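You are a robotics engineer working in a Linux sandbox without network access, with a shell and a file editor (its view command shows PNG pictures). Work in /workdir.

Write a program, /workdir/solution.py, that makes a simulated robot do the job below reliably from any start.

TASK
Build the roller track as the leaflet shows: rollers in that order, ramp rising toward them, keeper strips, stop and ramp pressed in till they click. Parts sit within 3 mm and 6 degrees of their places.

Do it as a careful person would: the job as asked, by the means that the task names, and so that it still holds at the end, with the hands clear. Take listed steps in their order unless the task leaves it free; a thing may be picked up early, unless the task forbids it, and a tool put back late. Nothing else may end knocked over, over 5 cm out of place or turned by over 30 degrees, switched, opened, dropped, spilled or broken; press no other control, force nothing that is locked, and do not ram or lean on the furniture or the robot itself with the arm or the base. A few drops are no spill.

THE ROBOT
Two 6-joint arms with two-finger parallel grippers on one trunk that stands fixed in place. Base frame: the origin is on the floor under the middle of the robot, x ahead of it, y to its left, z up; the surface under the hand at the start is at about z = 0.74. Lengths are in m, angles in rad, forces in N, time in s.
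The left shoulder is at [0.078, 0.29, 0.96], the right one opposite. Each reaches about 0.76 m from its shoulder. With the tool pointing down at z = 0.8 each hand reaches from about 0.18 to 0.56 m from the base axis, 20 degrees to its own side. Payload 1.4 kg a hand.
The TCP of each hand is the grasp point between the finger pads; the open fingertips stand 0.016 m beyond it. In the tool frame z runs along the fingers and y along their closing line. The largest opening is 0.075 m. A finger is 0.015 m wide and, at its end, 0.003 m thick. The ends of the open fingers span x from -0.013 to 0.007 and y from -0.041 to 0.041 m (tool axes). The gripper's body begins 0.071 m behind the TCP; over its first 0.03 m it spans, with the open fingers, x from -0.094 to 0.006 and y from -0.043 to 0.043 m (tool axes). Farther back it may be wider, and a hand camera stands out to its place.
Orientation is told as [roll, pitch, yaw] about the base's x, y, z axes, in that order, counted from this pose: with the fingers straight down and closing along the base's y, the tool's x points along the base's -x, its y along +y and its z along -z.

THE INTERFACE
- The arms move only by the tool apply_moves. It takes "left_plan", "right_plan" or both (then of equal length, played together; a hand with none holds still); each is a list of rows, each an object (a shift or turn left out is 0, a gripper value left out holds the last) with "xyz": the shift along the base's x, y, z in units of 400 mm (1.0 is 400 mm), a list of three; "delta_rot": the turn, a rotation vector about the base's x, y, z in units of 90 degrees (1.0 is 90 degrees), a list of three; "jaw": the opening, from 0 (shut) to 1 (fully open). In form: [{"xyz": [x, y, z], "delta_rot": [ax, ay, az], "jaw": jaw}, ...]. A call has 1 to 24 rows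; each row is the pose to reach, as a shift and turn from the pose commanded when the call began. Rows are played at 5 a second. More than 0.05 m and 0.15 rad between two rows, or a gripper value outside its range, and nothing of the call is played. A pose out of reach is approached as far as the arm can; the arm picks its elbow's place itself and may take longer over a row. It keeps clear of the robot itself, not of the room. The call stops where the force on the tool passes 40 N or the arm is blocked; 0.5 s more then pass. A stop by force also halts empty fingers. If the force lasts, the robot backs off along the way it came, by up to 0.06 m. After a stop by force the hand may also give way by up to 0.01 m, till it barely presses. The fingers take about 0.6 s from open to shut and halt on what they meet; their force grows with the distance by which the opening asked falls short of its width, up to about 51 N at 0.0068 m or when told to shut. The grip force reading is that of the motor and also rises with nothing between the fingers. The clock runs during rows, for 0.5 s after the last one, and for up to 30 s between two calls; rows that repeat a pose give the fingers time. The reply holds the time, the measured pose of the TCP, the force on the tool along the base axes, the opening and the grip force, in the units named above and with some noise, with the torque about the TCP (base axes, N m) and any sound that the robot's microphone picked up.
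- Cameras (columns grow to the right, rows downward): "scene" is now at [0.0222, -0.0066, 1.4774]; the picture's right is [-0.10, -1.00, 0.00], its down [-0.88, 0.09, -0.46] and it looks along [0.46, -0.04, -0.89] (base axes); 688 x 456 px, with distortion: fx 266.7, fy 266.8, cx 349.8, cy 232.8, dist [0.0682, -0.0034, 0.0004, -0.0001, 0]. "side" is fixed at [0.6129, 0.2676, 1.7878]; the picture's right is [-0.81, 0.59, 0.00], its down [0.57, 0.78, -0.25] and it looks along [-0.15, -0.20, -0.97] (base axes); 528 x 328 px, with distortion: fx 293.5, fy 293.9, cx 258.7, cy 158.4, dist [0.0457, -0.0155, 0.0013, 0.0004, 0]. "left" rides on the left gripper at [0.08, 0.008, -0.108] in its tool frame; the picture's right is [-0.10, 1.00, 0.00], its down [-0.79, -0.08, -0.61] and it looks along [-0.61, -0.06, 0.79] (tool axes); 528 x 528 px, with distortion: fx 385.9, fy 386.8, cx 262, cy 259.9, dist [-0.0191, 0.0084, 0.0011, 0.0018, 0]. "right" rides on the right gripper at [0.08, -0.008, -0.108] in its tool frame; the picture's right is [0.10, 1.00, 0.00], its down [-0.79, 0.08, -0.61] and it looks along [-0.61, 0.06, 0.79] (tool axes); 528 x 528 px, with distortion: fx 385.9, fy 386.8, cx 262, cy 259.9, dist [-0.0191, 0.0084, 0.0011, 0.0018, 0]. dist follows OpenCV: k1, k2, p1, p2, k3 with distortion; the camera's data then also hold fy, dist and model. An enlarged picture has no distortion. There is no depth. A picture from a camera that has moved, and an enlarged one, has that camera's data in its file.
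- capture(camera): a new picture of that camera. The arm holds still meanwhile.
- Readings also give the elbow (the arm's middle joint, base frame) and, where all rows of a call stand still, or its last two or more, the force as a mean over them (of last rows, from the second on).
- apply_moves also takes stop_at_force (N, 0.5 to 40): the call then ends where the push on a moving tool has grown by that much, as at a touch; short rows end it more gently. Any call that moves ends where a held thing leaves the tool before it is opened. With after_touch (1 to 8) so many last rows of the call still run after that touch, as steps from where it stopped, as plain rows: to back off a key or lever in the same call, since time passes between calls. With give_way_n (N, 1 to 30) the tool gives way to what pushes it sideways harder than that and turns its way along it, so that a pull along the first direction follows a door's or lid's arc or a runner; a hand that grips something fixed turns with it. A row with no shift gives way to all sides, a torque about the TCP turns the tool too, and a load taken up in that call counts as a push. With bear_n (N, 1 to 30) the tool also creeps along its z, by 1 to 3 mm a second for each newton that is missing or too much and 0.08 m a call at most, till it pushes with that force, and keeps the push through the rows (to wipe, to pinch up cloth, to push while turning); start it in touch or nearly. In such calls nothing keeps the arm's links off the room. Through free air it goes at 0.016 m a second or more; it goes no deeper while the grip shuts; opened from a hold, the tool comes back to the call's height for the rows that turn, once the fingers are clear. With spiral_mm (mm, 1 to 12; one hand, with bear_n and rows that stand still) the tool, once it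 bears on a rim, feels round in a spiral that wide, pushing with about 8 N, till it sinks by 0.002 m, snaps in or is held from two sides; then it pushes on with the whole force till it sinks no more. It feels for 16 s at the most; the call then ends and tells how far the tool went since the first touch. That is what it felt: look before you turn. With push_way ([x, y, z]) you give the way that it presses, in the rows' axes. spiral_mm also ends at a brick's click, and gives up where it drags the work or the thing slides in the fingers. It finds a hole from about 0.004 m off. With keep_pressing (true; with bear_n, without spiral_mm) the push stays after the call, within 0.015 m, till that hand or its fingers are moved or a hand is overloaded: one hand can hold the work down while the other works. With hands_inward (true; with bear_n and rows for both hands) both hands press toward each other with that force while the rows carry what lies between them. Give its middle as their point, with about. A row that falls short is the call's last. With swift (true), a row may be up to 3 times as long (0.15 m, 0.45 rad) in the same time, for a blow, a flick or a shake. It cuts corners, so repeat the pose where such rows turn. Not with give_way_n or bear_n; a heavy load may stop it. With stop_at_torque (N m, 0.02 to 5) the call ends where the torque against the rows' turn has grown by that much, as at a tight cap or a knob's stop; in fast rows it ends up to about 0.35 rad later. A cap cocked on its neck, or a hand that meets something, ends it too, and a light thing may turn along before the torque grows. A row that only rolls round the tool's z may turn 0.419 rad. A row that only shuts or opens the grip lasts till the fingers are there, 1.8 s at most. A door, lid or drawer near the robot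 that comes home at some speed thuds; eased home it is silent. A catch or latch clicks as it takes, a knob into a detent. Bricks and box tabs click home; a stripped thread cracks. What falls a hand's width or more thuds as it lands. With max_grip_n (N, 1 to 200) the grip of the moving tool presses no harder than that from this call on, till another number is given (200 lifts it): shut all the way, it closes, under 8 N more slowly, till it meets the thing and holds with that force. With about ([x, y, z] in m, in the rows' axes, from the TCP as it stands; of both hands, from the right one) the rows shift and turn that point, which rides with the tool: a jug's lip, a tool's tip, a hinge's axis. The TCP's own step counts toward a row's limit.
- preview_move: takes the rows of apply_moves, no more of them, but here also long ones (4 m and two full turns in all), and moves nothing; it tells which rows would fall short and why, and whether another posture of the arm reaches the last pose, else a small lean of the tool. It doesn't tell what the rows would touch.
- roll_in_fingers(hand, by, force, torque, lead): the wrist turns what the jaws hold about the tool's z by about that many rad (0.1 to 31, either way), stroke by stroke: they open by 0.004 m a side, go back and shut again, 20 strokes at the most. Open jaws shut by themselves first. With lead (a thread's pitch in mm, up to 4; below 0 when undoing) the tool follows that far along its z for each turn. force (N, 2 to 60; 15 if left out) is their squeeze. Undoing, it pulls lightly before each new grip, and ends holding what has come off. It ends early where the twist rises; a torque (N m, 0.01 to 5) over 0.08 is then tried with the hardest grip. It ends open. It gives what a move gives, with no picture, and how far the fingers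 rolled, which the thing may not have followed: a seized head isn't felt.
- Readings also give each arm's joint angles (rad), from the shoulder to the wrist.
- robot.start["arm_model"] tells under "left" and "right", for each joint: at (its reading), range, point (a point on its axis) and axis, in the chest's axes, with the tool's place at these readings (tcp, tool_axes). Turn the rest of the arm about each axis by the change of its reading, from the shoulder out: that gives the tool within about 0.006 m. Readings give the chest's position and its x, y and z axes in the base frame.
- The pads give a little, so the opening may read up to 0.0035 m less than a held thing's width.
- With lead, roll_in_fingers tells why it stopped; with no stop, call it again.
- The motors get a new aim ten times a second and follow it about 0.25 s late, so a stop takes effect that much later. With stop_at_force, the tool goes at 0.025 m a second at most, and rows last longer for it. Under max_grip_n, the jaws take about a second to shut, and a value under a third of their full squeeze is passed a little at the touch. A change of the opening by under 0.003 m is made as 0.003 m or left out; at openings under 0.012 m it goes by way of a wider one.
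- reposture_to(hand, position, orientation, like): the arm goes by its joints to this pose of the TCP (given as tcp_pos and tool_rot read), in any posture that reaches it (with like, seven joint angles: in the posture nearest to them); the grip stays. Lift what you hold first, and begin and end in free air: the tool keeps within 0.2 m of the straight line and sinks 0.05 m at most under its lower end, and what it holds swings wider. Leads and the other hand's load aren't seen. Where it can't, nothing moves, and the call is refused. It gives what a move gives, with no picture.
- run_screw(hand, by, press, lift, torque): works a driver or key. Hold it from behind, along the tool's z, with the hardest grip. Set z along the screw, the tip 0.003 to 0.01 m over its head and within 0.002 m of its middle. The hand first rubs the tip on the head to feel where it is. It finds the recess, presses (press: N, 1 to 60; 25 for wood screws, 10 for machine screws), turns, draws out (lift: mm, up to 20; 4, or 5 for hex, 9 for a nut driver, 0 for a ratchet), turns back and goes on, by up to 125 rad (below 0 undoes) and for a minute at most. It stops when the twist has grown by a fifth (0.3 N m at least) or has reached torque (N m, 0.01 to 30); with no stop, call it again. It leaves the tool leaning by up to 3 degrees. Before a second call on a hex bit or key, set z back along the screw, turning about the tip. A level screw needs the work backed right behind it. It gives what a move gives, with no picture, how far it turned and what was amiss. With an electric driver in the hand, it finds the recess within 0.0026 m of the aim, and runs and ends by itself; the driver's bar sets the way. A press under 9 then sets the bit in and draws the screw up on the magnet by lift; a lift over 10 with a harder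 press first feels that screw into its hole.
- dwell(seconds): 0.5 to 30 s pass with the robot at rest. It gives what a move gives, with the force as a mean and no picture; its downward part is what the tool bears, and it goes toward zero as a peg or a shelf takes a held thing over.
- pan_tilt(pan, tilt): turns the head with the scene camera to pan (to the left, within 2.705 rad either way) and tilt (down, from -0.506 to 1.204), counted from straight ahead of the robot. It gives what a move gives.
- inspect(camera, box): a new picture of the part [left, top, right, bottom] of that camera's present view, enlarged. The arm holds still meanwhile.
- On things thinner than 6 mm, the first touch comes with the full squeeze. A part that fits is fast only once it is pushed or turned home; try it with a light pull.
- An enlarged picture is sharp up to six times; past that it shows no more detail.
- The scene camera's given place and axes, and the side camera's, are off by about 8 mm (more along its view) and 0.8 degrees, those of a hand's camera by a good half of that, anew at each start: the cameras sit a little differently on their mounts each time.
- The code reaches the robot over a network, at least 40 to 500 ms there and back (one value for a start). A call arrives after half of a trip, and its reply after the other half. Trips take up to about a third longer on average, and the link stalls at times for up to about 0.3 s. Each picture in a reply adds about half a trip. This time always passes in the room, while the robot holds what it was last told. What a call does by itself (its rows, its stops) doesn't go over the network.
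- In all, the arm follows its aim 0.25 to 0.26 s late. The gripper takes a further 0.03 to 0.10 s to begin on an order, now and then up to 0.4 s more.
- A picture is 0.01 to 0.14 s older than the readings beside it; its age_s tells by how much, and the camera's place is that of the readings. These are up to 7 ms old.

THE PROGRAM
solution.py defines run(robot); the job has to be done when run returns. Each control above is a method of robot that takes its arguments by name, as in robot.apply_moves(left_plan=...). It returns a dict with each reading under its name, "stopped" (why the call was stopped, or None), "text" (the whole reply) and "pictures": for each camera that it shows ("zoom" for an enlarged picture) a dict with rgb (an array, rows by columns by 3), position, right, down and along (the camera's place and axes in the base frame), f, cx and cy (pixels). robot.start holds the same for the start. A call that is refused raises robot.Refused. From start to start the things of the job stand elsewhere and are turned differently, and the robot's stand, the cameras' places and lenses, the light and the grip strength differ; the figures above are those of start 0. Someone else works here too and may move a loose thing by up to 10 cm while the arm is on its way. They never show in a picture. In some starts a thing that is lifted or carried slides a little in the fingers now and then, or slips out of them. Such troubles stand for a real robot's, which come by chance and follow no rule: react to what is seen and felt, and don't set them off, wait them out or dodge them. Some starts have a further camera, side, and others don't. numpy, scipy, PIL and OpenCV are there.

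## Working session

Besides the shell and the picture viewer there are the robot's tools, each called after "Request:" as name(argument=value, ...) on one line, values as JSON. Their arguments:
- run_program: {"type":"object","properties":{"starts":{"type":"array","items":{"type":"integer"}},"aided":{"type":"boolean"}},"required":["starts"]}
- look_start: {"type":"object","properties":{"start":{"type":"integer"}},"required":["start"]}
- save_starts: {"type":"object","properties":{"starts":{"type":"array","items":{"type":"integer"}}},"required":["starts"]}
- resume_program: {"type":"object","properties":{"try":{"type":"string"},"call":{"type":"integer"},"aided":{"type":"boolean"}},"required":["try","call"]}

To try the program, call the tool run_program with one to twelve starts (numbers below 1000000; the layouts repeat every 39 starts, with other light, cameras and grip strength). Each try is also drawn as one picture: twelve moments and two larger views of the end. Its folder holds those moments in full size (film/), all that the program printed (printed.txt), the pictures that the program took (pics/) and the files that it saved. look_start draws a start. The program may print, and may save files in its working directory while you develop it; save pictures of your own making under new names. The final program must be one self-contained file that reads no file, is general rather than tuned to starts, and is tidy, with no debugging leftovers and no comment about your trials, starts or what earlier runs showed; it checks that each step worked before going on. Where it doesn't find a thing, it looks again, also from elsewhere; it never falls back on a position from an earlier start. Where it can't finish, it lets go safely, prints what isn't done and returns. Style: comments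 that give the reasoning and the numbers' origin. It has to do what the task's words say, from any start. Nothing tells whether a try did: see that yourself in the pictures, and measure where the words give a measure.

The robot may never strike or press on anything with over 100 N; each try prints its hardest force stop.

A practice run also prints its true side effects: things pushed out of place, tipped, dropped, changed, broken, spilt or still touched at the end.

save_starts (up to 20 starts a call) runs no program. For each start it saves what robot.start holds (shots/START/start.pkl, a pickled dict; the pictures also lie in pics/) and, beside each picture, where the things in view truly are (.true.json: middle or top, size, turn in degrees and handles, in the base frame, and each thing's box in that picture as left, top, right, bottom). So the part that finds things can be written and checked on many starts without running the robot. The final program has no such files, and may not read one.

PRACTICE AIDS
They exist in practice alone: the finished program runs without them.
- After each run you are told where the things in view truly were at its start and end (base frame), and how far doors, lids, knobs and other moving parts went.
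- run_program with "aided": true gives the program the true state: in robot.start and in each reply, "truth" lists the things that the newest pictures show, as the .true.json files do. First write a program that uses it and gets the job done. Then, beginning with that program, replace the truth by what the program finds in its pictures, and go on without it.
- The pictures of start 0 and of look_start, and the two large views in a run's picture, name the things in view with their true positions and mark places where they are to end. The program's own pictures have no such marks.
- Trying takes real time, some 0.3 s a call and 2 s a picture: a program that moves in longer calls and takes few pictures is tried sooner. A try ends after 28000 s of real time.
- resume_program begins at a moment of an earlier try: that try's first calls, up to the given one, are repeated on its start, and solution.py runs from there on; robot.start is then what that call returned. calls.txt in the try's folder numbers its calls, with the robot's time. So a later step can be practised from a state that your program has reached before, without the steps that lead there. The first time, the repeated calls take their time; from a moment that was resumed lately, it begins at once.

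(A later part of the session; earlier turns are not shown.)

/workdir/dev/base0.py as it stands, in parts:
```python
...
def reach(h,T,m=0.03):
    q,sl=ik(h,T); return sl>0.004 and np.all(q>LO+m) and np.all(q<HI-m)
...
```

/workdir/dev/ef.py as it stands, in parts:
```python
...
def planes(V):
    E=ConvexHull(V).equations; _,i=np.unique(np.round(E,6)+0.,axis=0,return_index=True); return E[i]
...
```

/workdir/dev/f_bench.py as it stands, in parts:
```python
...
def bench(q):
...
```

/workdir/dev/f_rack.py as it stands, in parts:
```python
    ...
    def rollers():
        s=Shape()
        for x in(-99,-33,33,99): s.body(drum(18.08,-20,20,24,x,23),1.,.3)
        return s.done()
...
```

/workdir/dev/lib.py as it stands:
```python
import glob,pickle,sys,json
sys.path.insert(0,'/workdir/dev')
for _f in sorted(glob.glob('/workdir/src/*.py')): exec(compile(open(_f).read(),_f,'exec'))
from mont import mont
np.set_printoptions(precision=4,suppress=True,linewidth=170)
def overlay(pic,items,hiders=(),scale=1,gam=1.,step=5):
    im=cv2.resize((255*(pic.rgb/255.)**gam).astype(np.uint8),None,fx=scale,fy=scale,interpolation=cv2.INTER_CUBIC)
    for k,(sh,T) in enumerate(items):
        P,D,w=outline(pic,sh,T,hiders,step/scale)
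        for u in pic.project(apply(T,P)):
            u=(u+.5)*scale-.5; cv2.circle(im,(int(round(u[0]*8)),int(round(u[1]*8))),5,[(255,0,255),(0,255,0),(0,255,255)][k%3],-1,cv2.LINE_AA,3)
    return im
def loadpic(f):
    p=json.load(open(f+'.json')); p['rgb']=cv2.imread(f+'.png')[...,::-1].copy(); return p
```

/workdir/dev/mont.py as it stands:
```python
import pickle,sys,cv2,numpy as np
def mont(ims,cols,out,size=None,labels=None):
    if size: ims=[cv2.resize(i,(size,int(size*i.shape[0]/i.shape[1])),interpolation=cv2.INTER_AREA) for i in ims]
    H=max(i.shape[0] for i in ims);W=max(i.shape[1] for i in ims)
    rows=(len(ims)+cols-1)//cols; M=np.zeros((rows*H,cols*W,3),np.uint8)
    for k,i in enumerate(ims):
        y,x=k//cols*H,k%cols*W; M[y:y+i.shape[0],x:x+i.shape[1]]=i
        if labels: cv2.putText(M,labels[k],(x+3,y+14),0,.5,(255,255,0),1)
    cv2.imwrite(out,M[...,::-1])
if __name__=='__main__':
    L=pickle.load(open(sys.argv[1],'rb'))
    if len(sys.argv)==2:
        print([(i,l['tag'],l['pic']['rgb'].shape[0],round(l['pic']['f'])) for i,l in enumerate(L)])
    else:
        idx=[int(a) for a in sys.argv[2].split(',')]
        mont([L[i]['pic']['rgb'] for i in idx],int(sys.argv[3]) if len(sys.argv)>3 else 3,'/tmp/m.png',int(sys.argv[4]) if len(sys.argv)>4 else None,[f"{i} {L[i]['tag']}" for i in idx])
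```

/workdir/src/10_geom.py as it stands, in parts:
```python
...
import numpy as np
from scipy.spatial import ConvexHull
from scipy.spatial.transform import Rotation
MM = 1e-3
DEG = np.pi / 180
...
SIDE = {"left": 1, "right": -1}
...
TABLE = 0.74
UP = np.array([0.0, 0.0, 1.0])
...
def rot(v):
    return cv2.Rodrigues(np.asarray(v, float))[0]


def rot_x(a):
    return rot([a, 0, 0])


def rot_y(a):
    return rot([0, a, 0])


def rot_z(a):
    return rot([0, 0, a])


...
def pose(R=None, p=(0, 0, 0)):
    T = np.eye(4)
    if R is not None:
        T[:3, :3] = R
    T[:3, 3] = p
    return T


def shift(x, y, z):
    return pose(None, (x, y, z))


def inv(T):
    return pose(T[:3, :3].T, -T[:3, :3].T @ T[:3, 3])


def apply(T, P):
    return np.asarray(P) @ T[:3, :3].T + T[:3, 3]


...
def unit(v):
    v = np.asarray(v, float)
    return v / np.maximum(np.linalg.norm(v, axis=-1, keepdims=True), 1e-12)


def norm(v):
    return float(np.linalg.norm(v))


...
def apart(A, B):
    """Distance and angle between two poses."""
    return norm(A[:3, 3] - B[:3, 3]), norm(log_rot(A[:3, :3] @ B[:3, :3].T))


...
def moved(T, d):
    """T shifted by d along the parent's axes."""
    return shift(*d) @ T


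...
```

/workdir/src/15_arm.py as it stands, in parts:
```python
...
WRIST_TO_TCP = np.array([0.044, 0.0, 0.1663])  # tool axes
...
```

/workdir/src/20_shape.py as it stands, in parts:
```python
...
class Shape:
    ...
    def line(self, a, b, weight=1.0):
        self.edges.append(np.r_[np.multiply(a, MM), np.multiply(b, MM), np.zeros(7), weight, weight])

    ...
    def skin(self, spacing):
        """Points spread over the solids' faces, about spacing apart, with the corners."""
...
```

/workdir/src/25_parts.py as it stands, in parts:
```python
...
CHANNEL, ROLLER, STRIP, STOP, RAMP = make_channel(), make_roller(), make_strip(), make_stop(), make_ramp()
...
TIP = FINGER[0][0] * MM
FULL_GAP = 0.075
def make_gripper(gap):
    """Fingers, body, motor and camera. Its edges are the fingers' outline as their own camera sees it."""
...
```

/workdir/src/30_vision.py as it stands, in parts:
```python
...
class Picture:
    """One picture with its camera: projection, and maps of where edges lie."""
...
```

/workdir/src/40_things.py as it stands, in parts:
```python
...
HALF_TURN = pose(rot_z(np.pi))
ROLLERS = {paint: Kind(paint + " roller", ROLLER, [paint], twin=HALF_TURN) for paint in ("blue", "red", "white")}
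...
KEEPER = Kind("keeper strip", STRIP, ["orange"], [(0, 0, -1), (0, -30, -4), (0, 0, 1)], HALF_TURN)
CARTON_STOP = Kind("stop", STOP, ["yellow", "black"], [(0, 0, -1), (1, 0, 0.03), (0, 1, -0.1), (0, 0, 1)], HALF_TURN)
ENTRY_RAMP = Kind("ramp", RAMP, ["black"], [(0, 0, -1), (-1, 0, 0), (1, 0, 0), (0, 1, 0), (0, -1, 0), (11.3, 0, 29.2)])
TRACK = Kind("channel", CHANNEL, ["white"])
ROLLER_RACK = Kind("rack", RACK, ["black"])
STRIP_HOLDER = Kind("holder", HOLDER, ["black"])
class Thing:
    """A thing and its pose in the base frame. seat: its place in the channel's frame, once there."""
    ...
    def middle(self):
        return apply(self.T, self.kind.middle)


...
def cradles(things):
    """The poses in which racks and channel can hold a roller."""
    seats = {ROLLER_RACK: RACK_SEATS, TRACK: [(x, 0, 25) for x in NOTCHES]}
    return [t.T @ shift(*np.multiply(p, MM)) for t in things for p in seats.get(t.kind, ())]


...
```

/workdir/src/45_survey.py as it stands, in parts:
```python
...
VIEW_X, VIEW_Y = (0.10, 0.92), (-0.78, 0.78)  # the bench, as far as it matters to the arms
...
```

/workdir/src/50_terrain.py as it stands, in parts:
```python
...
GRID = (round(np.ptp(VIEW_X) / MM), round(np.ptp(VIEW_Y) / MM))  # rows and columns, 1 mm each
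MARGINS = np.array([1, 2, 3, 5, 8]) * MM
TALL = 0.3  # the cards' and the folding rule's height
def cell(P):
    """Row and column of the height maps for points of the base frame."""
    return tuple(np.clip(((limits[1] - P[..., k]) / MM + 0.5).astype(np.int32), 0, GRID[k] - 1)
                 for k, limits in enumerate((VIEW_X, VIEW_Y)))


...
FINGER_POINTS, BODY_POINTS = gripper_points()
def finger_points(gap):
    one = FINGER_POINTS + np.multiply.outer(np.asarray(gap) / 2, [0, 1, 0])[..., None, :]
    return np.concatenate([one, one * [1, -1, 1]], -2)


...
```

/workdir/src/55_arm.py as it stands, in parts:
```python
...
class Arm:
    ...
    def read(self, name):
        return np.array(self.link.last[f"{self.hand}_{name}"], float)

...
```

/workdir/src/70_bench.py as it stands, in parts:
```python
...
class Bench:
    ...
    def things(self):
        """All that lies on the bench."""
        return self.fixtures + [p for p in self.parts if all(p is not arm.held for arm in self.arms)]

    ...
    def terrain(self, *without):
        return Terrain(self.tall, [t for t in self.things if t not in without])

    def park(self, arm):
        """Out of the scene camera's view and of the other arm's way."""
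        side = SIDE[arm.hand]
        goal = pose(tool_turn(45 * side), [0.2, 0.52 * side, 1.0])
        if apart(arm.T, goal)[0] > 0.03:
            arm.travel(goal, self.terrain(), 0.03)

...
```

```bash
cd /workdir && cat >> dev/lib.py <<'E'
def lastrun(s): return sorted(glob.glob(f'/workdir/runs/*_start{s}'))[-1]
def unkeep(l):
    t=l['told']; p=Picture(dict(rgb=cv2.imdecode(l['rgb'],1),f=l['f'][0],fy=l['f'][1],cx=l['c'][0],cy=l['c'][1],dist=l['dist'],position=t[:3,3],right=t[:3,0],down=t[:3,1],along=t[:3,2]),l['camera']); p.at=l['at']; p.q=l['q']; return p
KINDS={k.name:k for k in list(ROLLERS.values())+[KEEPER,CARTON_STOP,ENTRY_RAMP,TRACK,ROLLER_RACK,STRIP_HOLDER]}
E
cat > dev/show.py <<'E'
# show.py start|dir [tags/indices] [cols] [size]: kept pictures with their 'items' overlaid
exec(open('/workdir/dev/lib.py').read())
d=sys.argv[1] if '/' in sys.argv[1] else lastrun(sys.argv[1]); D=pickle.load(open(d+'/log.pkl','rb')); L=D['log']
if len(sys.argv)==2: print(' '.join(f"{i}:{l['tag']}" for i,l in enumerate(L))); sys.exit()
idx=[]
for a in sys.argv[2].split(','):
    if ':' in a: x,y=a.split(':'); idx+=list(range(len(L)))[int(x or 0):int(y) if y else None]
    elif a.lstrip('-').isdigit(): idx.append(int(a)%len(L))
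    else: idx+=[i for i,l in enumerate(L) if l['tag'].startswith(a)]
ims=[]; size=int(sys.argv[4]) if len(sys.argv)>4 else 528
for i in idx:
    l=L[i]; p=unkeep(l); items=[(KINDS[n].shape,inv(p.at)@T) for n,T in l.get('items',[])]
    hid=[]
    if l.get('mount') is not None: g=make_gripper(l['gap']); del g.planes[-1]; hid=[(g,inv(l['mount']),0)]
    ims.append(overlay(p,items,hid,scale=size/p.size[0],gam=.75,step=6))
mont(ims,int(sys.argv[3]) if len(sys.argv)>3 else 3,'/tmp/m.png',None,[f"{i} {L[i]['tag']}" for i in idx])
E
python3 dev/show.py 0 test 4 400
```

```text
(no output)
```

View /tmp/m.png

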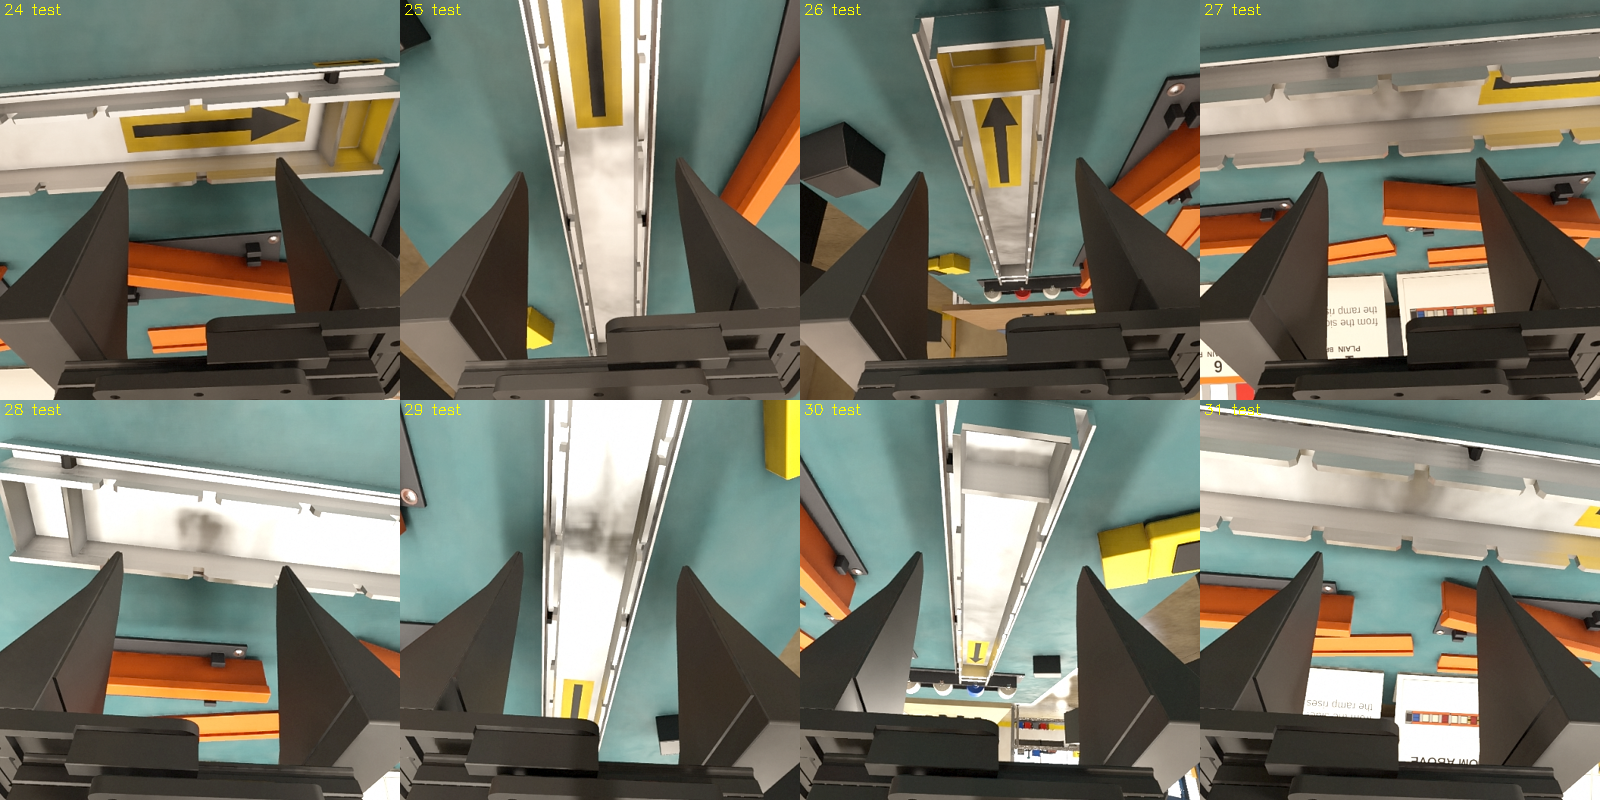

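```bash
cd /workdir && cat > src/62_grasps.py <<'E'


# ---------------------------------------------------------------- ways to hold a part

def tool_on(tip, closing, approach):
    """The tool's pose from the point midway between its fingertips (mm) and two of its axes."""
    return pose(np.c_[np.cross(closing, approach), closing, approach], np.multiply(tip, MM) - TIP * approach)


class Grasps:
    """Tool poses in a part's frame: `at` while the fingers close, `held` once the part has
    turned flat to the pads; with the part's width there and a cost for how poorly it is held."""

    def __init__(self, kind, rows):
        hand = make_gripper(FULL_GAP)
        twins = [np.eye(4)] + [kind.twin] * (kind.twin is not None)
        table = []
        for at, held, width, cost in rows:
            for flip in (np.eye(4), HALF_TURN):
                if hand.gap(apply(inv(held @ flip), kind.skin[::4])).min() > 0.006:
                    table += [(twin @ at @ flip, twin @ held @ flip, width * MM, cost) for twin in twins]
        keys = np.round([np.r_[row[0][:3].ravel(), row[2]] for row in table], 5) + 0.0
        table = [table[i] for i in np.unique(keys, axis=0, return_index=True)[1]]
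        self.at, self.held, self.width, self.cost = [np.array(column) for column in zip(*table)]
        self.square = np.abs(self.at - self.held).max((1, 2)) < 0.03


X, Y = np.eye(3)[:2]


def tilted(point, closing, approach, tilt, depth, width, cost):
    """A grasp whose fingers lie over a point and end `depth` beyond it, tilted about the closing line."""
    approach = rot(closing * tilt * DEG) @ approach
    T = tool_on(point + depth * approach, closing, approach)
    return T, T, width, cost


def roller_grasps():
    for lean in (0, 15, 30):
        R = rot_y(lean * DEG)
        for tilt in range(-30, 31, 10):
            for side, depth in ((0, 7), (0, 4.5), (-4, 6), (4, 6), (-8, 5), (8, 5)):
                cost = (tilt / 30) ** 2 + lean / 15 + abs(side) / 8 + (7 - depth) / 4
                yield tilted(side * Y, R @ X, R @ -UP, tilt, depth, 36, cost)


def strip_grasps():
    # Across the head, at the places that come to lie between two rollers.
    for x in (0, 52):
        for tilt in range(-30, 31, 10):
            for depth in (7, 5.5):
                yield tilted(np.array([x, 0, 38 - depth]), Y, -UP, tilt, 0, 13.2, (tilt / 30) ** 2 + x / 100 + (7 - depth) / 3)
    # A lying strip, from the head's top to the web's edge, or to the step under the head.
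    # The two fingertips end at different heights, which leans the hand and lengthens its reach.
    ways = [(0, web, head, (web + 2) / 2 * (web > -2) + (head + 1) / 4 * (head > -1))
            for web, head in ((-3, -3), (-1.5, -1.5), (-1.2, -5), (0.3, -5), (-1.2, 1.5), (-1, 4), (0.3, 0.3))]
    ways += [(30, 3, 3 - 8 * np.tan(lean * DEG), 4 + lean / 10) for lean in (0, 15, 25, 35)]
    for x in range(-80, 81, 20):
        for tilt in (0, -15, 15, -30, 30, 45, -45):
            for z, low, top, cost in ways:
                cost += (tilt / 30) ** 2 + (x / 70) ** 2
                poses = []
                for rise in (top - low, 0):
                    closing = unit([0, rise, 38 - z])
                    # A tilted fingertip ends in a corner, 6 mm from its middle.
                    tip = np.array([x, (low + top) / 2 + 6 * np.sin(abs(tilt) * DEG), (38 + z) / 2])
                    poses.append(tilted(tip, closing, np.cross(closing, -X), tilt, 0, 0, 0)[0])
                yield *poses, 38 - z, cost


def stop_grasps():
    for tilt in range(0, 181, 15):
        for z in (50, 60):
            yield tilted(z * UP, Y, -UP, tilt, 7, 50, 0.3 + (z - 50) / 30)
        if tilt >= 90:
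            yield tilted(12 * UP, Y, -UP, tilt, 7, 43.2, 0.8)
    for tilt in range(0, 91, 15):
        yield tilted(56 * UP, X, -UP, tilt, 7, 20.8, 0)


def ramp_grasps():
    for tilt in range(-180, 180, 15):
        for point, cost in (((0, 0, 18), 0), ((-3, 0, 29), 0.4), ((0, 0, 10), 0.4)):
            yield tilted(np.array(point), Y, -UP, tilt, 6, 43.2, cost)
        for z, cost in ((18, 0), (26, 0.4)):
            yield tilted(z * UP, X, -UP, tilt, 5, 29.2, cost)


GRASPS = {kind.shape: Grasps(kind, rows) for kind, rows in (
    (ROLLERS["white"], roller_grasps()), (KEEPER, strip_grasps()), (CARTON_STOP, stop_grasps()), (ENTRY_RAMP, ramp_grasps()))}
E
cat > src/65_plan.py <<'E'


# ---------------------------------------------------------------- planning

NEVER = 1000.0
TIP_COSTS = np.array([NEVER, 3, 1.2, 0.5, 0.1, 0])  # by the number of MARGINS kept
BODY_COSTS = np.array([NEVER, NEVER, 4, 1.5, 0.4, 0])
SPARE = 0.008  # the fingers open this much wider than the part


def carried(T, P):
    """The points P (n, 3), or a set for each pose, moved by each of the poses T."""
    return P @ T[:, :3, :3].transpose(0, 2, 1) + T[:, None, :3, 3]


def reach_costs(arm, T):
    leeway = arm.leeway(T)
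    slant = np.arccos(np.clip(-T[..., 2, 2], -1, 1))
    return np.where(leeway > 0.06, 3 * np.clip(1 - leeway / 0.3, 0, 1) ** 2 + slant ** 2, NEVER)


def hand_costs(arm, terrain, T, width, spare=SPARE):
    """What it costs the arm to stand at the poses T and to open and shut there."""
    costs = reach_costs(arm, T)
    tip = np.tile(FINGER_POINTS[:, 2] > -0.012, 2)
    for step in ("body", "open", "shut"):
        i = np.flatnonzero(costs < NEVER)
        P = carried(T[i], BODY_POINTS if step == "body" else finger_points(width[i] + spare * (step == "open")))
        room, high = terrain.room(P), P[..., 2] - TABLE
        tips = tip if step != "body" else np.zeros(len(BODY_POINTS), bool)
        cost = np.where(tips, TIP_COSTS[room] + NEVER * (high < -0.5 * MM), BODY_COSTS[room] + NEVER * (high < 0.005))
        costs[i] += cost.max(1, initial=0) * (0.5 if step != "body" else 1) + NEVER * (cost >= NEVER).any(1)
    return costs


class HandField:
    """Distance from a hand, looked up in a 3 mm grid."""
    LOW, STEP = np.array([-0.125, -0.09, -0.23]), 0.003
    grids = {}

    @classmethod
    def gap(cls, gap, P):
        key = round(gap / MM)
        if key not in cls.grids:
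            solid = np.ones((88, 61, 93), bool)
            solid[tuple(np.round((np.vstack([make_gripper(gap).skin(0.003)]) - cls.LOW) / cls.STEP).astype(int).T)] = False
            cls.grids[key] = (distance_transform_edt(solid) * cls.STEP).astype(np.float32)
        grid = cls.grids[key]
        at = np.clip(((P - cls.LOW) / cls.STEP + 0.5).astype(np.int32), 0, np.array(grid.shape) - 1)
        return grid[at[..., 0], at[..., 1], at[..., 2]]


def meeting_costs(held, widths, taking, width):
    """What it costs for a second hand to take a part by `taking` while the first holds it, for each of `held`."""
    costs = np.zeros(len(held))
    P = np.vstack([finger_points(width + k * SPARE)[::4] for k in (0, 2)] + [BODY_POINTS[::3]])
    P = apply(taking, np.vstack([P, P[P[:, 2] > 0] - 0.03 * UP]))  # with its way in
    for w in np.unique(widths):
        i = np.flatnonzero(widths == w)
        room = HandField.gap(w + SPARE, carried(np.linalg.inv(held[i]), P)).min(1)
        costs[i] = np.where(room > 0.007, 2 * np.clip(1 - room / 0.025, 0, 1), NEVER)
    return costs


def meeting_places(kind):
    """Poses in which one hand can offer a part to the other, well above the bench."""
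    for x in (0.3, 0.38):
        for yaw, pitch in [(0, 0), (0, -20), (0, 20), (25, 0), (-25, 0)]:
            for roll in (-45, 45, -20, 20, -70, 70, 0):
                for spin in (0, 90, 180, 270)[:1 if kind is KEEPER else 4]:
                    R = rot_z(yaw * DEG) @ rot_y(pitch * DEG) @ rot_x(roll * DEG) @ rot_z(spin * DEG)
                    yield pose(R, [x, 0, TABLE + 0.12] - R @ kind.middle)


class Plan:
    """The cheapest ways to get a part to one of its goals: straight, by setting it down and taking
    it anew, or from hand to hand. A stop on the way is (what, the part's pose there, cost)."""

    def __init__(self, bench, part, goals):
        self.arms, self.part, self.grasps = bench.arms, part, GRASPS[part.shape]
        self.terrain = bench.terrain(part)
        self.bench = bench
        self.stops = [("goal", T, 0.0) for T in goals]
        g = self.grasps
        self.takers = np.flatnonzero(g.square & (g.width < 0.02 if part.kind is KEEPER else True))
        self.costs = [self.stop_costs(arm, g.held, g.width, self.stops) for arm in self.arms]
        self.after = [np.zeros((len(goals), 1))] * 2
        self.meet = None

    def widen(self):
        """Takes in the stops on the way, for up to two changes of grip."""
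        g, kind = self.grasps, self.part.kind
        more = [("rest", T, 5.0) for T in self.bench.resting_places(self.part, self.terrain)]
        if not kind.round:
            more += [("air", T, 5.0) for T in meeting_places(kind)]
        self.stops += more
        self.costs = [np.vstack([c, self.stop_costs(arm, g.held, g.width, more)]) for arm, c in zip(self.arms, self.costs)]
        self.meet = self.meetings(g.held, g.width)
        self.onward = [np.full((len(self.stops), len(self.takers)), NEVER)] * 2
        for _ in range(2):
            to_go = [self.to_go(k, self.costs[k], self.meet).min(0) for k in (0, 1)]
            self.onward = [(c + g.cost + v)[:, self.takers] for c, v in zip(self.costs, to_go)]
        return self

    def meetings(self, held, widths):
        if self.part.kind.round:
            return None
        key = (self.part.shape, held.tobytes())
        if key not in MEETINGS:
            g = self.grasps
            MEETINGS[key] = np.array([meeting_costs(held, widths, g.at[i], g.width[i]) for i in self.takers]).T
        return MEETINGS[key]

    def stop_costs(self, arm, held, widths, stops):
        rows = []
        for what, T, cost in stops:
            tools = T @ held
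            if what == "air":
                wrist = carried(tools, -WRIST_TO_TCP[None])[:, 0] - apply(T, self.part.kind.middle)
                low = carried(tools, make_hull(FULL_GAP))[..., 2].min(1) < TABLE + 0.07
                rows.append(cost / 2 + reach_costs(arm, tools) + NEVER * (low | (wrist[:, 1] * SIDE[arm.hand] < 0.02)))
            else:
                rows.append(cost / 2 + hand_costs(arm, self.terrain, tools, widths, SPARE / 2 if what == "goal" else SPARE))
        return np.reshape(rows, (len(stops), len(held)))

    def to_go(self, k, costs, meet):
        """For each stop and grasp of arm k, the cost of all that remains if that stop is next."""
        total = costs.copy()
        for s, (what, _, _) in enumerate(self.stops):
            if what == "rest":
                total[s] += min(self.onward[0][s].min(), self.onward[1][s].min())
            elif what == "air":
                good = self.onward[1 - k][s] < NEVER
                total[s] += (meet[:, good] + self.onward[1 - k][s, good]).min(1, initial=NEVER)
        return total

    def picks(self):
        """Cost of the whole way for each arm and grasp, from where the part lies."""
        g = self.grasps
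        return np.array([hand_costs(arm, self.terrain, self.part.T @ g.at, g.width) + g.cost
                         + self.to_go(k, self.costs[k], self.meet).min(0) for k, arm in enumerate(self.arms)])

    def next_stop(self, arm, width):
        """For the part as the arm now holds it: cost, what, the part's pose there, and the other hand's grasp."""
        k, held, widths = self.arms.index(arm), inv(arm.grip)[None], np.array([width])
        meet = None if self.meet is None else self.meetings(held, widths)
        total = self.to_go(k, self.stop_costs(arm, held, widths, self.stops), meet)[:, 0]
        s = total.argmin()
        what, T, _ = self.stops[s]
        return total[s], what, T, self.takers[(meet[0] + self.onward[1 - k][s]).argmin()] if what == "air" else None


MEETINGS = {}
HAND_HULL = make_gripper(FULL_GAP).hull


def make_hull(gap):
    return HAND_HULL
E
sed -i 's/^from scipy.spatial import ConvexHull/from scipy.ndimage import distance_transform_edt\nfrom scipy.spatial import ConvexHull/' src/10_geom.py
python3 - <<'E'
s=open('/workdir/src/70_bench.py').read()
s=s.replace('''    def park(self, arm):''','''    def resting_places(self, part, terrain):
        """Where a part can be set down on its way: a roller in a free notch, others on free mat."""
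        others = [t for t in self.things if t is not part]
        if part.kind.round:
            return [T @ twin for T in cradles([self.channel]) for twin in (np.eye(4), HALF_TURN)
                    if all(norm(t.middle - T[:3, 3]) > 0.03 for t in others if t.kind.round)]
        if part.kind is KEEPER:
            return []
        free = (terrain.maps[..., 0] < TABLE) & self.mat
        room = cv2.distanceTransform(free.astype(np.uint8), cv2.DIST_L2, 3)
        rows, cols = np.indices(GRID)
        places = []
        for x, y in ((0.33, 0.45), (0.33, 0.2), (0.3, 0), (0.33, -0.2), (0.33, -0.45)):
            r, c = cell(np.array([x, y]))
            merit = np.minimum(room, 70) - 0.25 * np.hypot(rows - r, cols - c)
            r, c = np.unravel_index(merit.argmax(), GRID)
            if room[r, c] > 40:
                places += [pose(rot_z(yaw), [VIEW_X[1] - r * MM, VIEW_Y[1] - c * MM, TABLE]) @ rest
                           for yaw in np.arange(0, 360, 45) * DEG for rest in part.kind.rests[:2]]
        return places

    def park(self, arm):''')
open('/workdir/src/70_bench.py','w').write(s)
E
cat > dev/offline.py <<'E'
exec(open('/workdir/dev/layouts.py').read().split("if __name__")[0])
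NM={'track channel':'channel','plain roller':'white roller','brake roller':'red roller','entry roller':'blue roller','keeper strip':'keeper strip','carton stop':'stop','entry ramp':'ramp'}
class Fake:
    def __init__(s,k): s.start=pickle.load(open(f'/workdir/shots/{k}/start.pkl','rb'))
def true_thing(t):
    k=KINDS[NM[t['name']]]; a=t['tilt']*DEG
    R=rot_z(t['yaw']*DEG)@{KEEPER:rot_x(a),CARTON_STOP:rot_y(a),ENTRY_RAMP:rot_y(-a)}.get(k,np.eye(3))
    return Thing(k,pose(R,t['centre']-R@k.middle))
def layout(s):
    b=Bench(Fake(s)); T=[true_thing(t) for t in things(s) if t['name'] in NM]; R=np.array([t.middle for t in T if t.kind.round]); x0=R[:,0].min()-.305; y0=(R[:,1].max()+R[:,1].min())/2
    b.fixtures=[t for t in T if t.kind is TRACK]+[Thing(k,shift(x0+x,y0+y*j,TABLE)) for k,x,y in((ROLLER_RACK,.404,.335),(STRIP_HOLDER,.515,.135)) for j in(1,-1)]
    b.parts=[t for t in T if t.kind is not TRACK]
    for p in b.parts:
        lo=apply(p.T,p.shape.hull)[:,2].min()-TABLE
        if lo<.0012: p.T=moved(p.T,-lo*UP)
    far=max(x0+.68,max(apply(p.T,p.shape.hull)[:,0].max() for p in b.parts)+.02); x=VIEW_X[1]-np.arange(GRID[0])*MM
    b.tall[:]=np.where(x>far,TABLE+np.minimum(4*(x-far),TALL),0)[:,None]; b.mat=np.zeros(GRID,bool); b.mat[(x>x0+.19)&(x<far),200:-200]=True
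    return b
def describe(k,i):
    g=GRASPS[k.shape]; H=g.held[i]; A=g.at[i]
    return 'w%.0f tip%s dir%s lean%.0f'%(g.width[i]*1e3,np.round(apply(H,[0,0,TIP])*1e3).astype(int),np.round(H[:3,2],2),apart(A,H)[1]/DEG)
E
cat > /tmp/t.py <<'E'
exec(open('/workdir/dev/offline.py').read())
print({k.name:len(GRASPS[k.shape].at) for k in(KEEPER,CARTON_STOP,ENTRY_RAMP,ROLLERS['red'])},len(FINGER_POINTS),len(BODY_POINTS))
for s in range(39):
    b=layout(s); out=[]
    for p in b.parts:
        if p.kind is KEEPER:
            g=GRASPS[STRIP]; ter=b.terrain(p); C=np.array([hand_costs(a,ter,p.T@g.at,g.width)+g.cost for a in b.arms]); k,i=np.unravel_index(C.argmin(),C.shape)
            if C.min()>4: out.append('(%.3f %.2f %s c%.1f w%.0f sl%.0f)'%(*p.middle[:2],'far' if p.T[0,2]>0 else 'near',min(C.min(),99),g.width[i]*1e3,np.arccos(-(p.T@g.at[i])[2,2])/DEG))
    print(s,*out)
E
time python3 /tmp/t.py
```

```text
{'keeper strip': 1652, 'stop': 148, 'ramp': 240, 'red roller': 420} 792 684
0
1 (0.689 0.04 near c99.0 w38 sl8)
2
3 (0.655 -0.11 near c99.0 w38 sl8)
4
5
6 (0.628 -0.24 far c99.0 w38 sl0)
7 (0.710 0.08 near c99.0 w38 sl8) (0.639 0.18 near c99.0 w38 sl90) (0.695 -0.30 far c99.0 w38 sl8) (0.639 -0.09 near c99.0 w38 sl90)
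8
9 (0.591 -0.28 near c99.0 w38 sl90) (0.714 -0.38 near c99.0 w38 sl8)
10 (0.632 0.14 near c99.0 w38 sl8)
11 (0.453 -0.15 near c4.8 w38 sl7)
12 (0.639 0.18 near c99.0 w38 sl90) (0.593 -0.05 near c99.0 w38 sl90)
13 (0.636 0.09 near c99.0 w38 sl8)
14 (0.643 0.07 far c99.0 w38 sl8)
15
16 (0.624 -0.02 near c5.5 w38 sl45) (0.620 -0.30 near c5.6 w38 sl45)
17
18 (0.601 -0.14 near c99.0 w38 sl8)
19
20 (0.621 0.07 near c99.0 w38 sl16)
21
22 (0.617 -0.21 near c99.0 w38 sl8) (0.617 0.08 near c4.0 w38 sl30)
23 (0.685 0.21 far c99.0 w38 sl0) (0.680 -0.07 near c99.0 w38 sl13)
24 (0.639 0.26 near c99.0 w38 sl8) (0.669 -0.02 far c99.0 w38 sl8)
25
26
27
28
29 (0.638 -0.23 near c99.0 w38 sl90)
30 (0.678 -0.05 near c99.0 w38 sl8)
31
32 (0.709 0.12 near c99.0 w38 sl8) (0.717 -0.23 far c99.0 w38 sl8)
33 (0.643 0.08 near c99.0 w38 sl8)
34 (0.691 0.07 far c99.0 w38 sl8) (0.719 -0.21 near c99.0 w38 sl8)
35 (0.667 0.10 near c99.0 w38 sl8) (0.629 -0.33 far c5.7 w38 sl31)
36 (0.735 -0.19 near c99.0 w38 sl8)
37
38
real	0m22.463s
user	0m19.726s
sys	0m2.464s
```

```bash
cd /workdir; ls; wc -l src/* dev/*
```

```text
dev
pics
runs
shots
solution.py
src
start0
   110 src/10_geom.py
    52 src/15_arm.py
   101 src/20_shape.py
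   133 src/25_parts.py
   254 src/30_vision.py
   120 src/40_things.py
   244 src/45_survey.py
    88 src/50_terrain.py
   193 src/55_arm.py
   103 src/60_calibration.py
    90 src/62_grasps.py
   158 src/65_plan.py
   115 src/70_bench.py
    91 dev/base0.py
     5 dev/build.sh
  2263 dev/cal.pkl
    31 dev/ch.pkl
     9 dev/dbg.py
    34 dev/e1.py
    22 dev/e2.py
    43 dev/e3.py
    21 dev/e4.py
    29 dev/e5.py
   103 dev/ef.py
    48 dev/errmodel.py
    28 dev/f_bench.py
    28 dev/f_finger.py
    30 dev/f_parts.py
    33 dev/f_rack.py
    38 dev/fitdim.py
    20 dev/kin0.py
    27 dev/layouts.py
    18 dev/lib.py
    16 dev/mont.py
    21 dev/offline.py
    16 dev/show.py
    15 dev/summ.py
    17 dev/t.py
    23 dev/t_survey.py
    21 dev/x_cal.py
  4811 total
```

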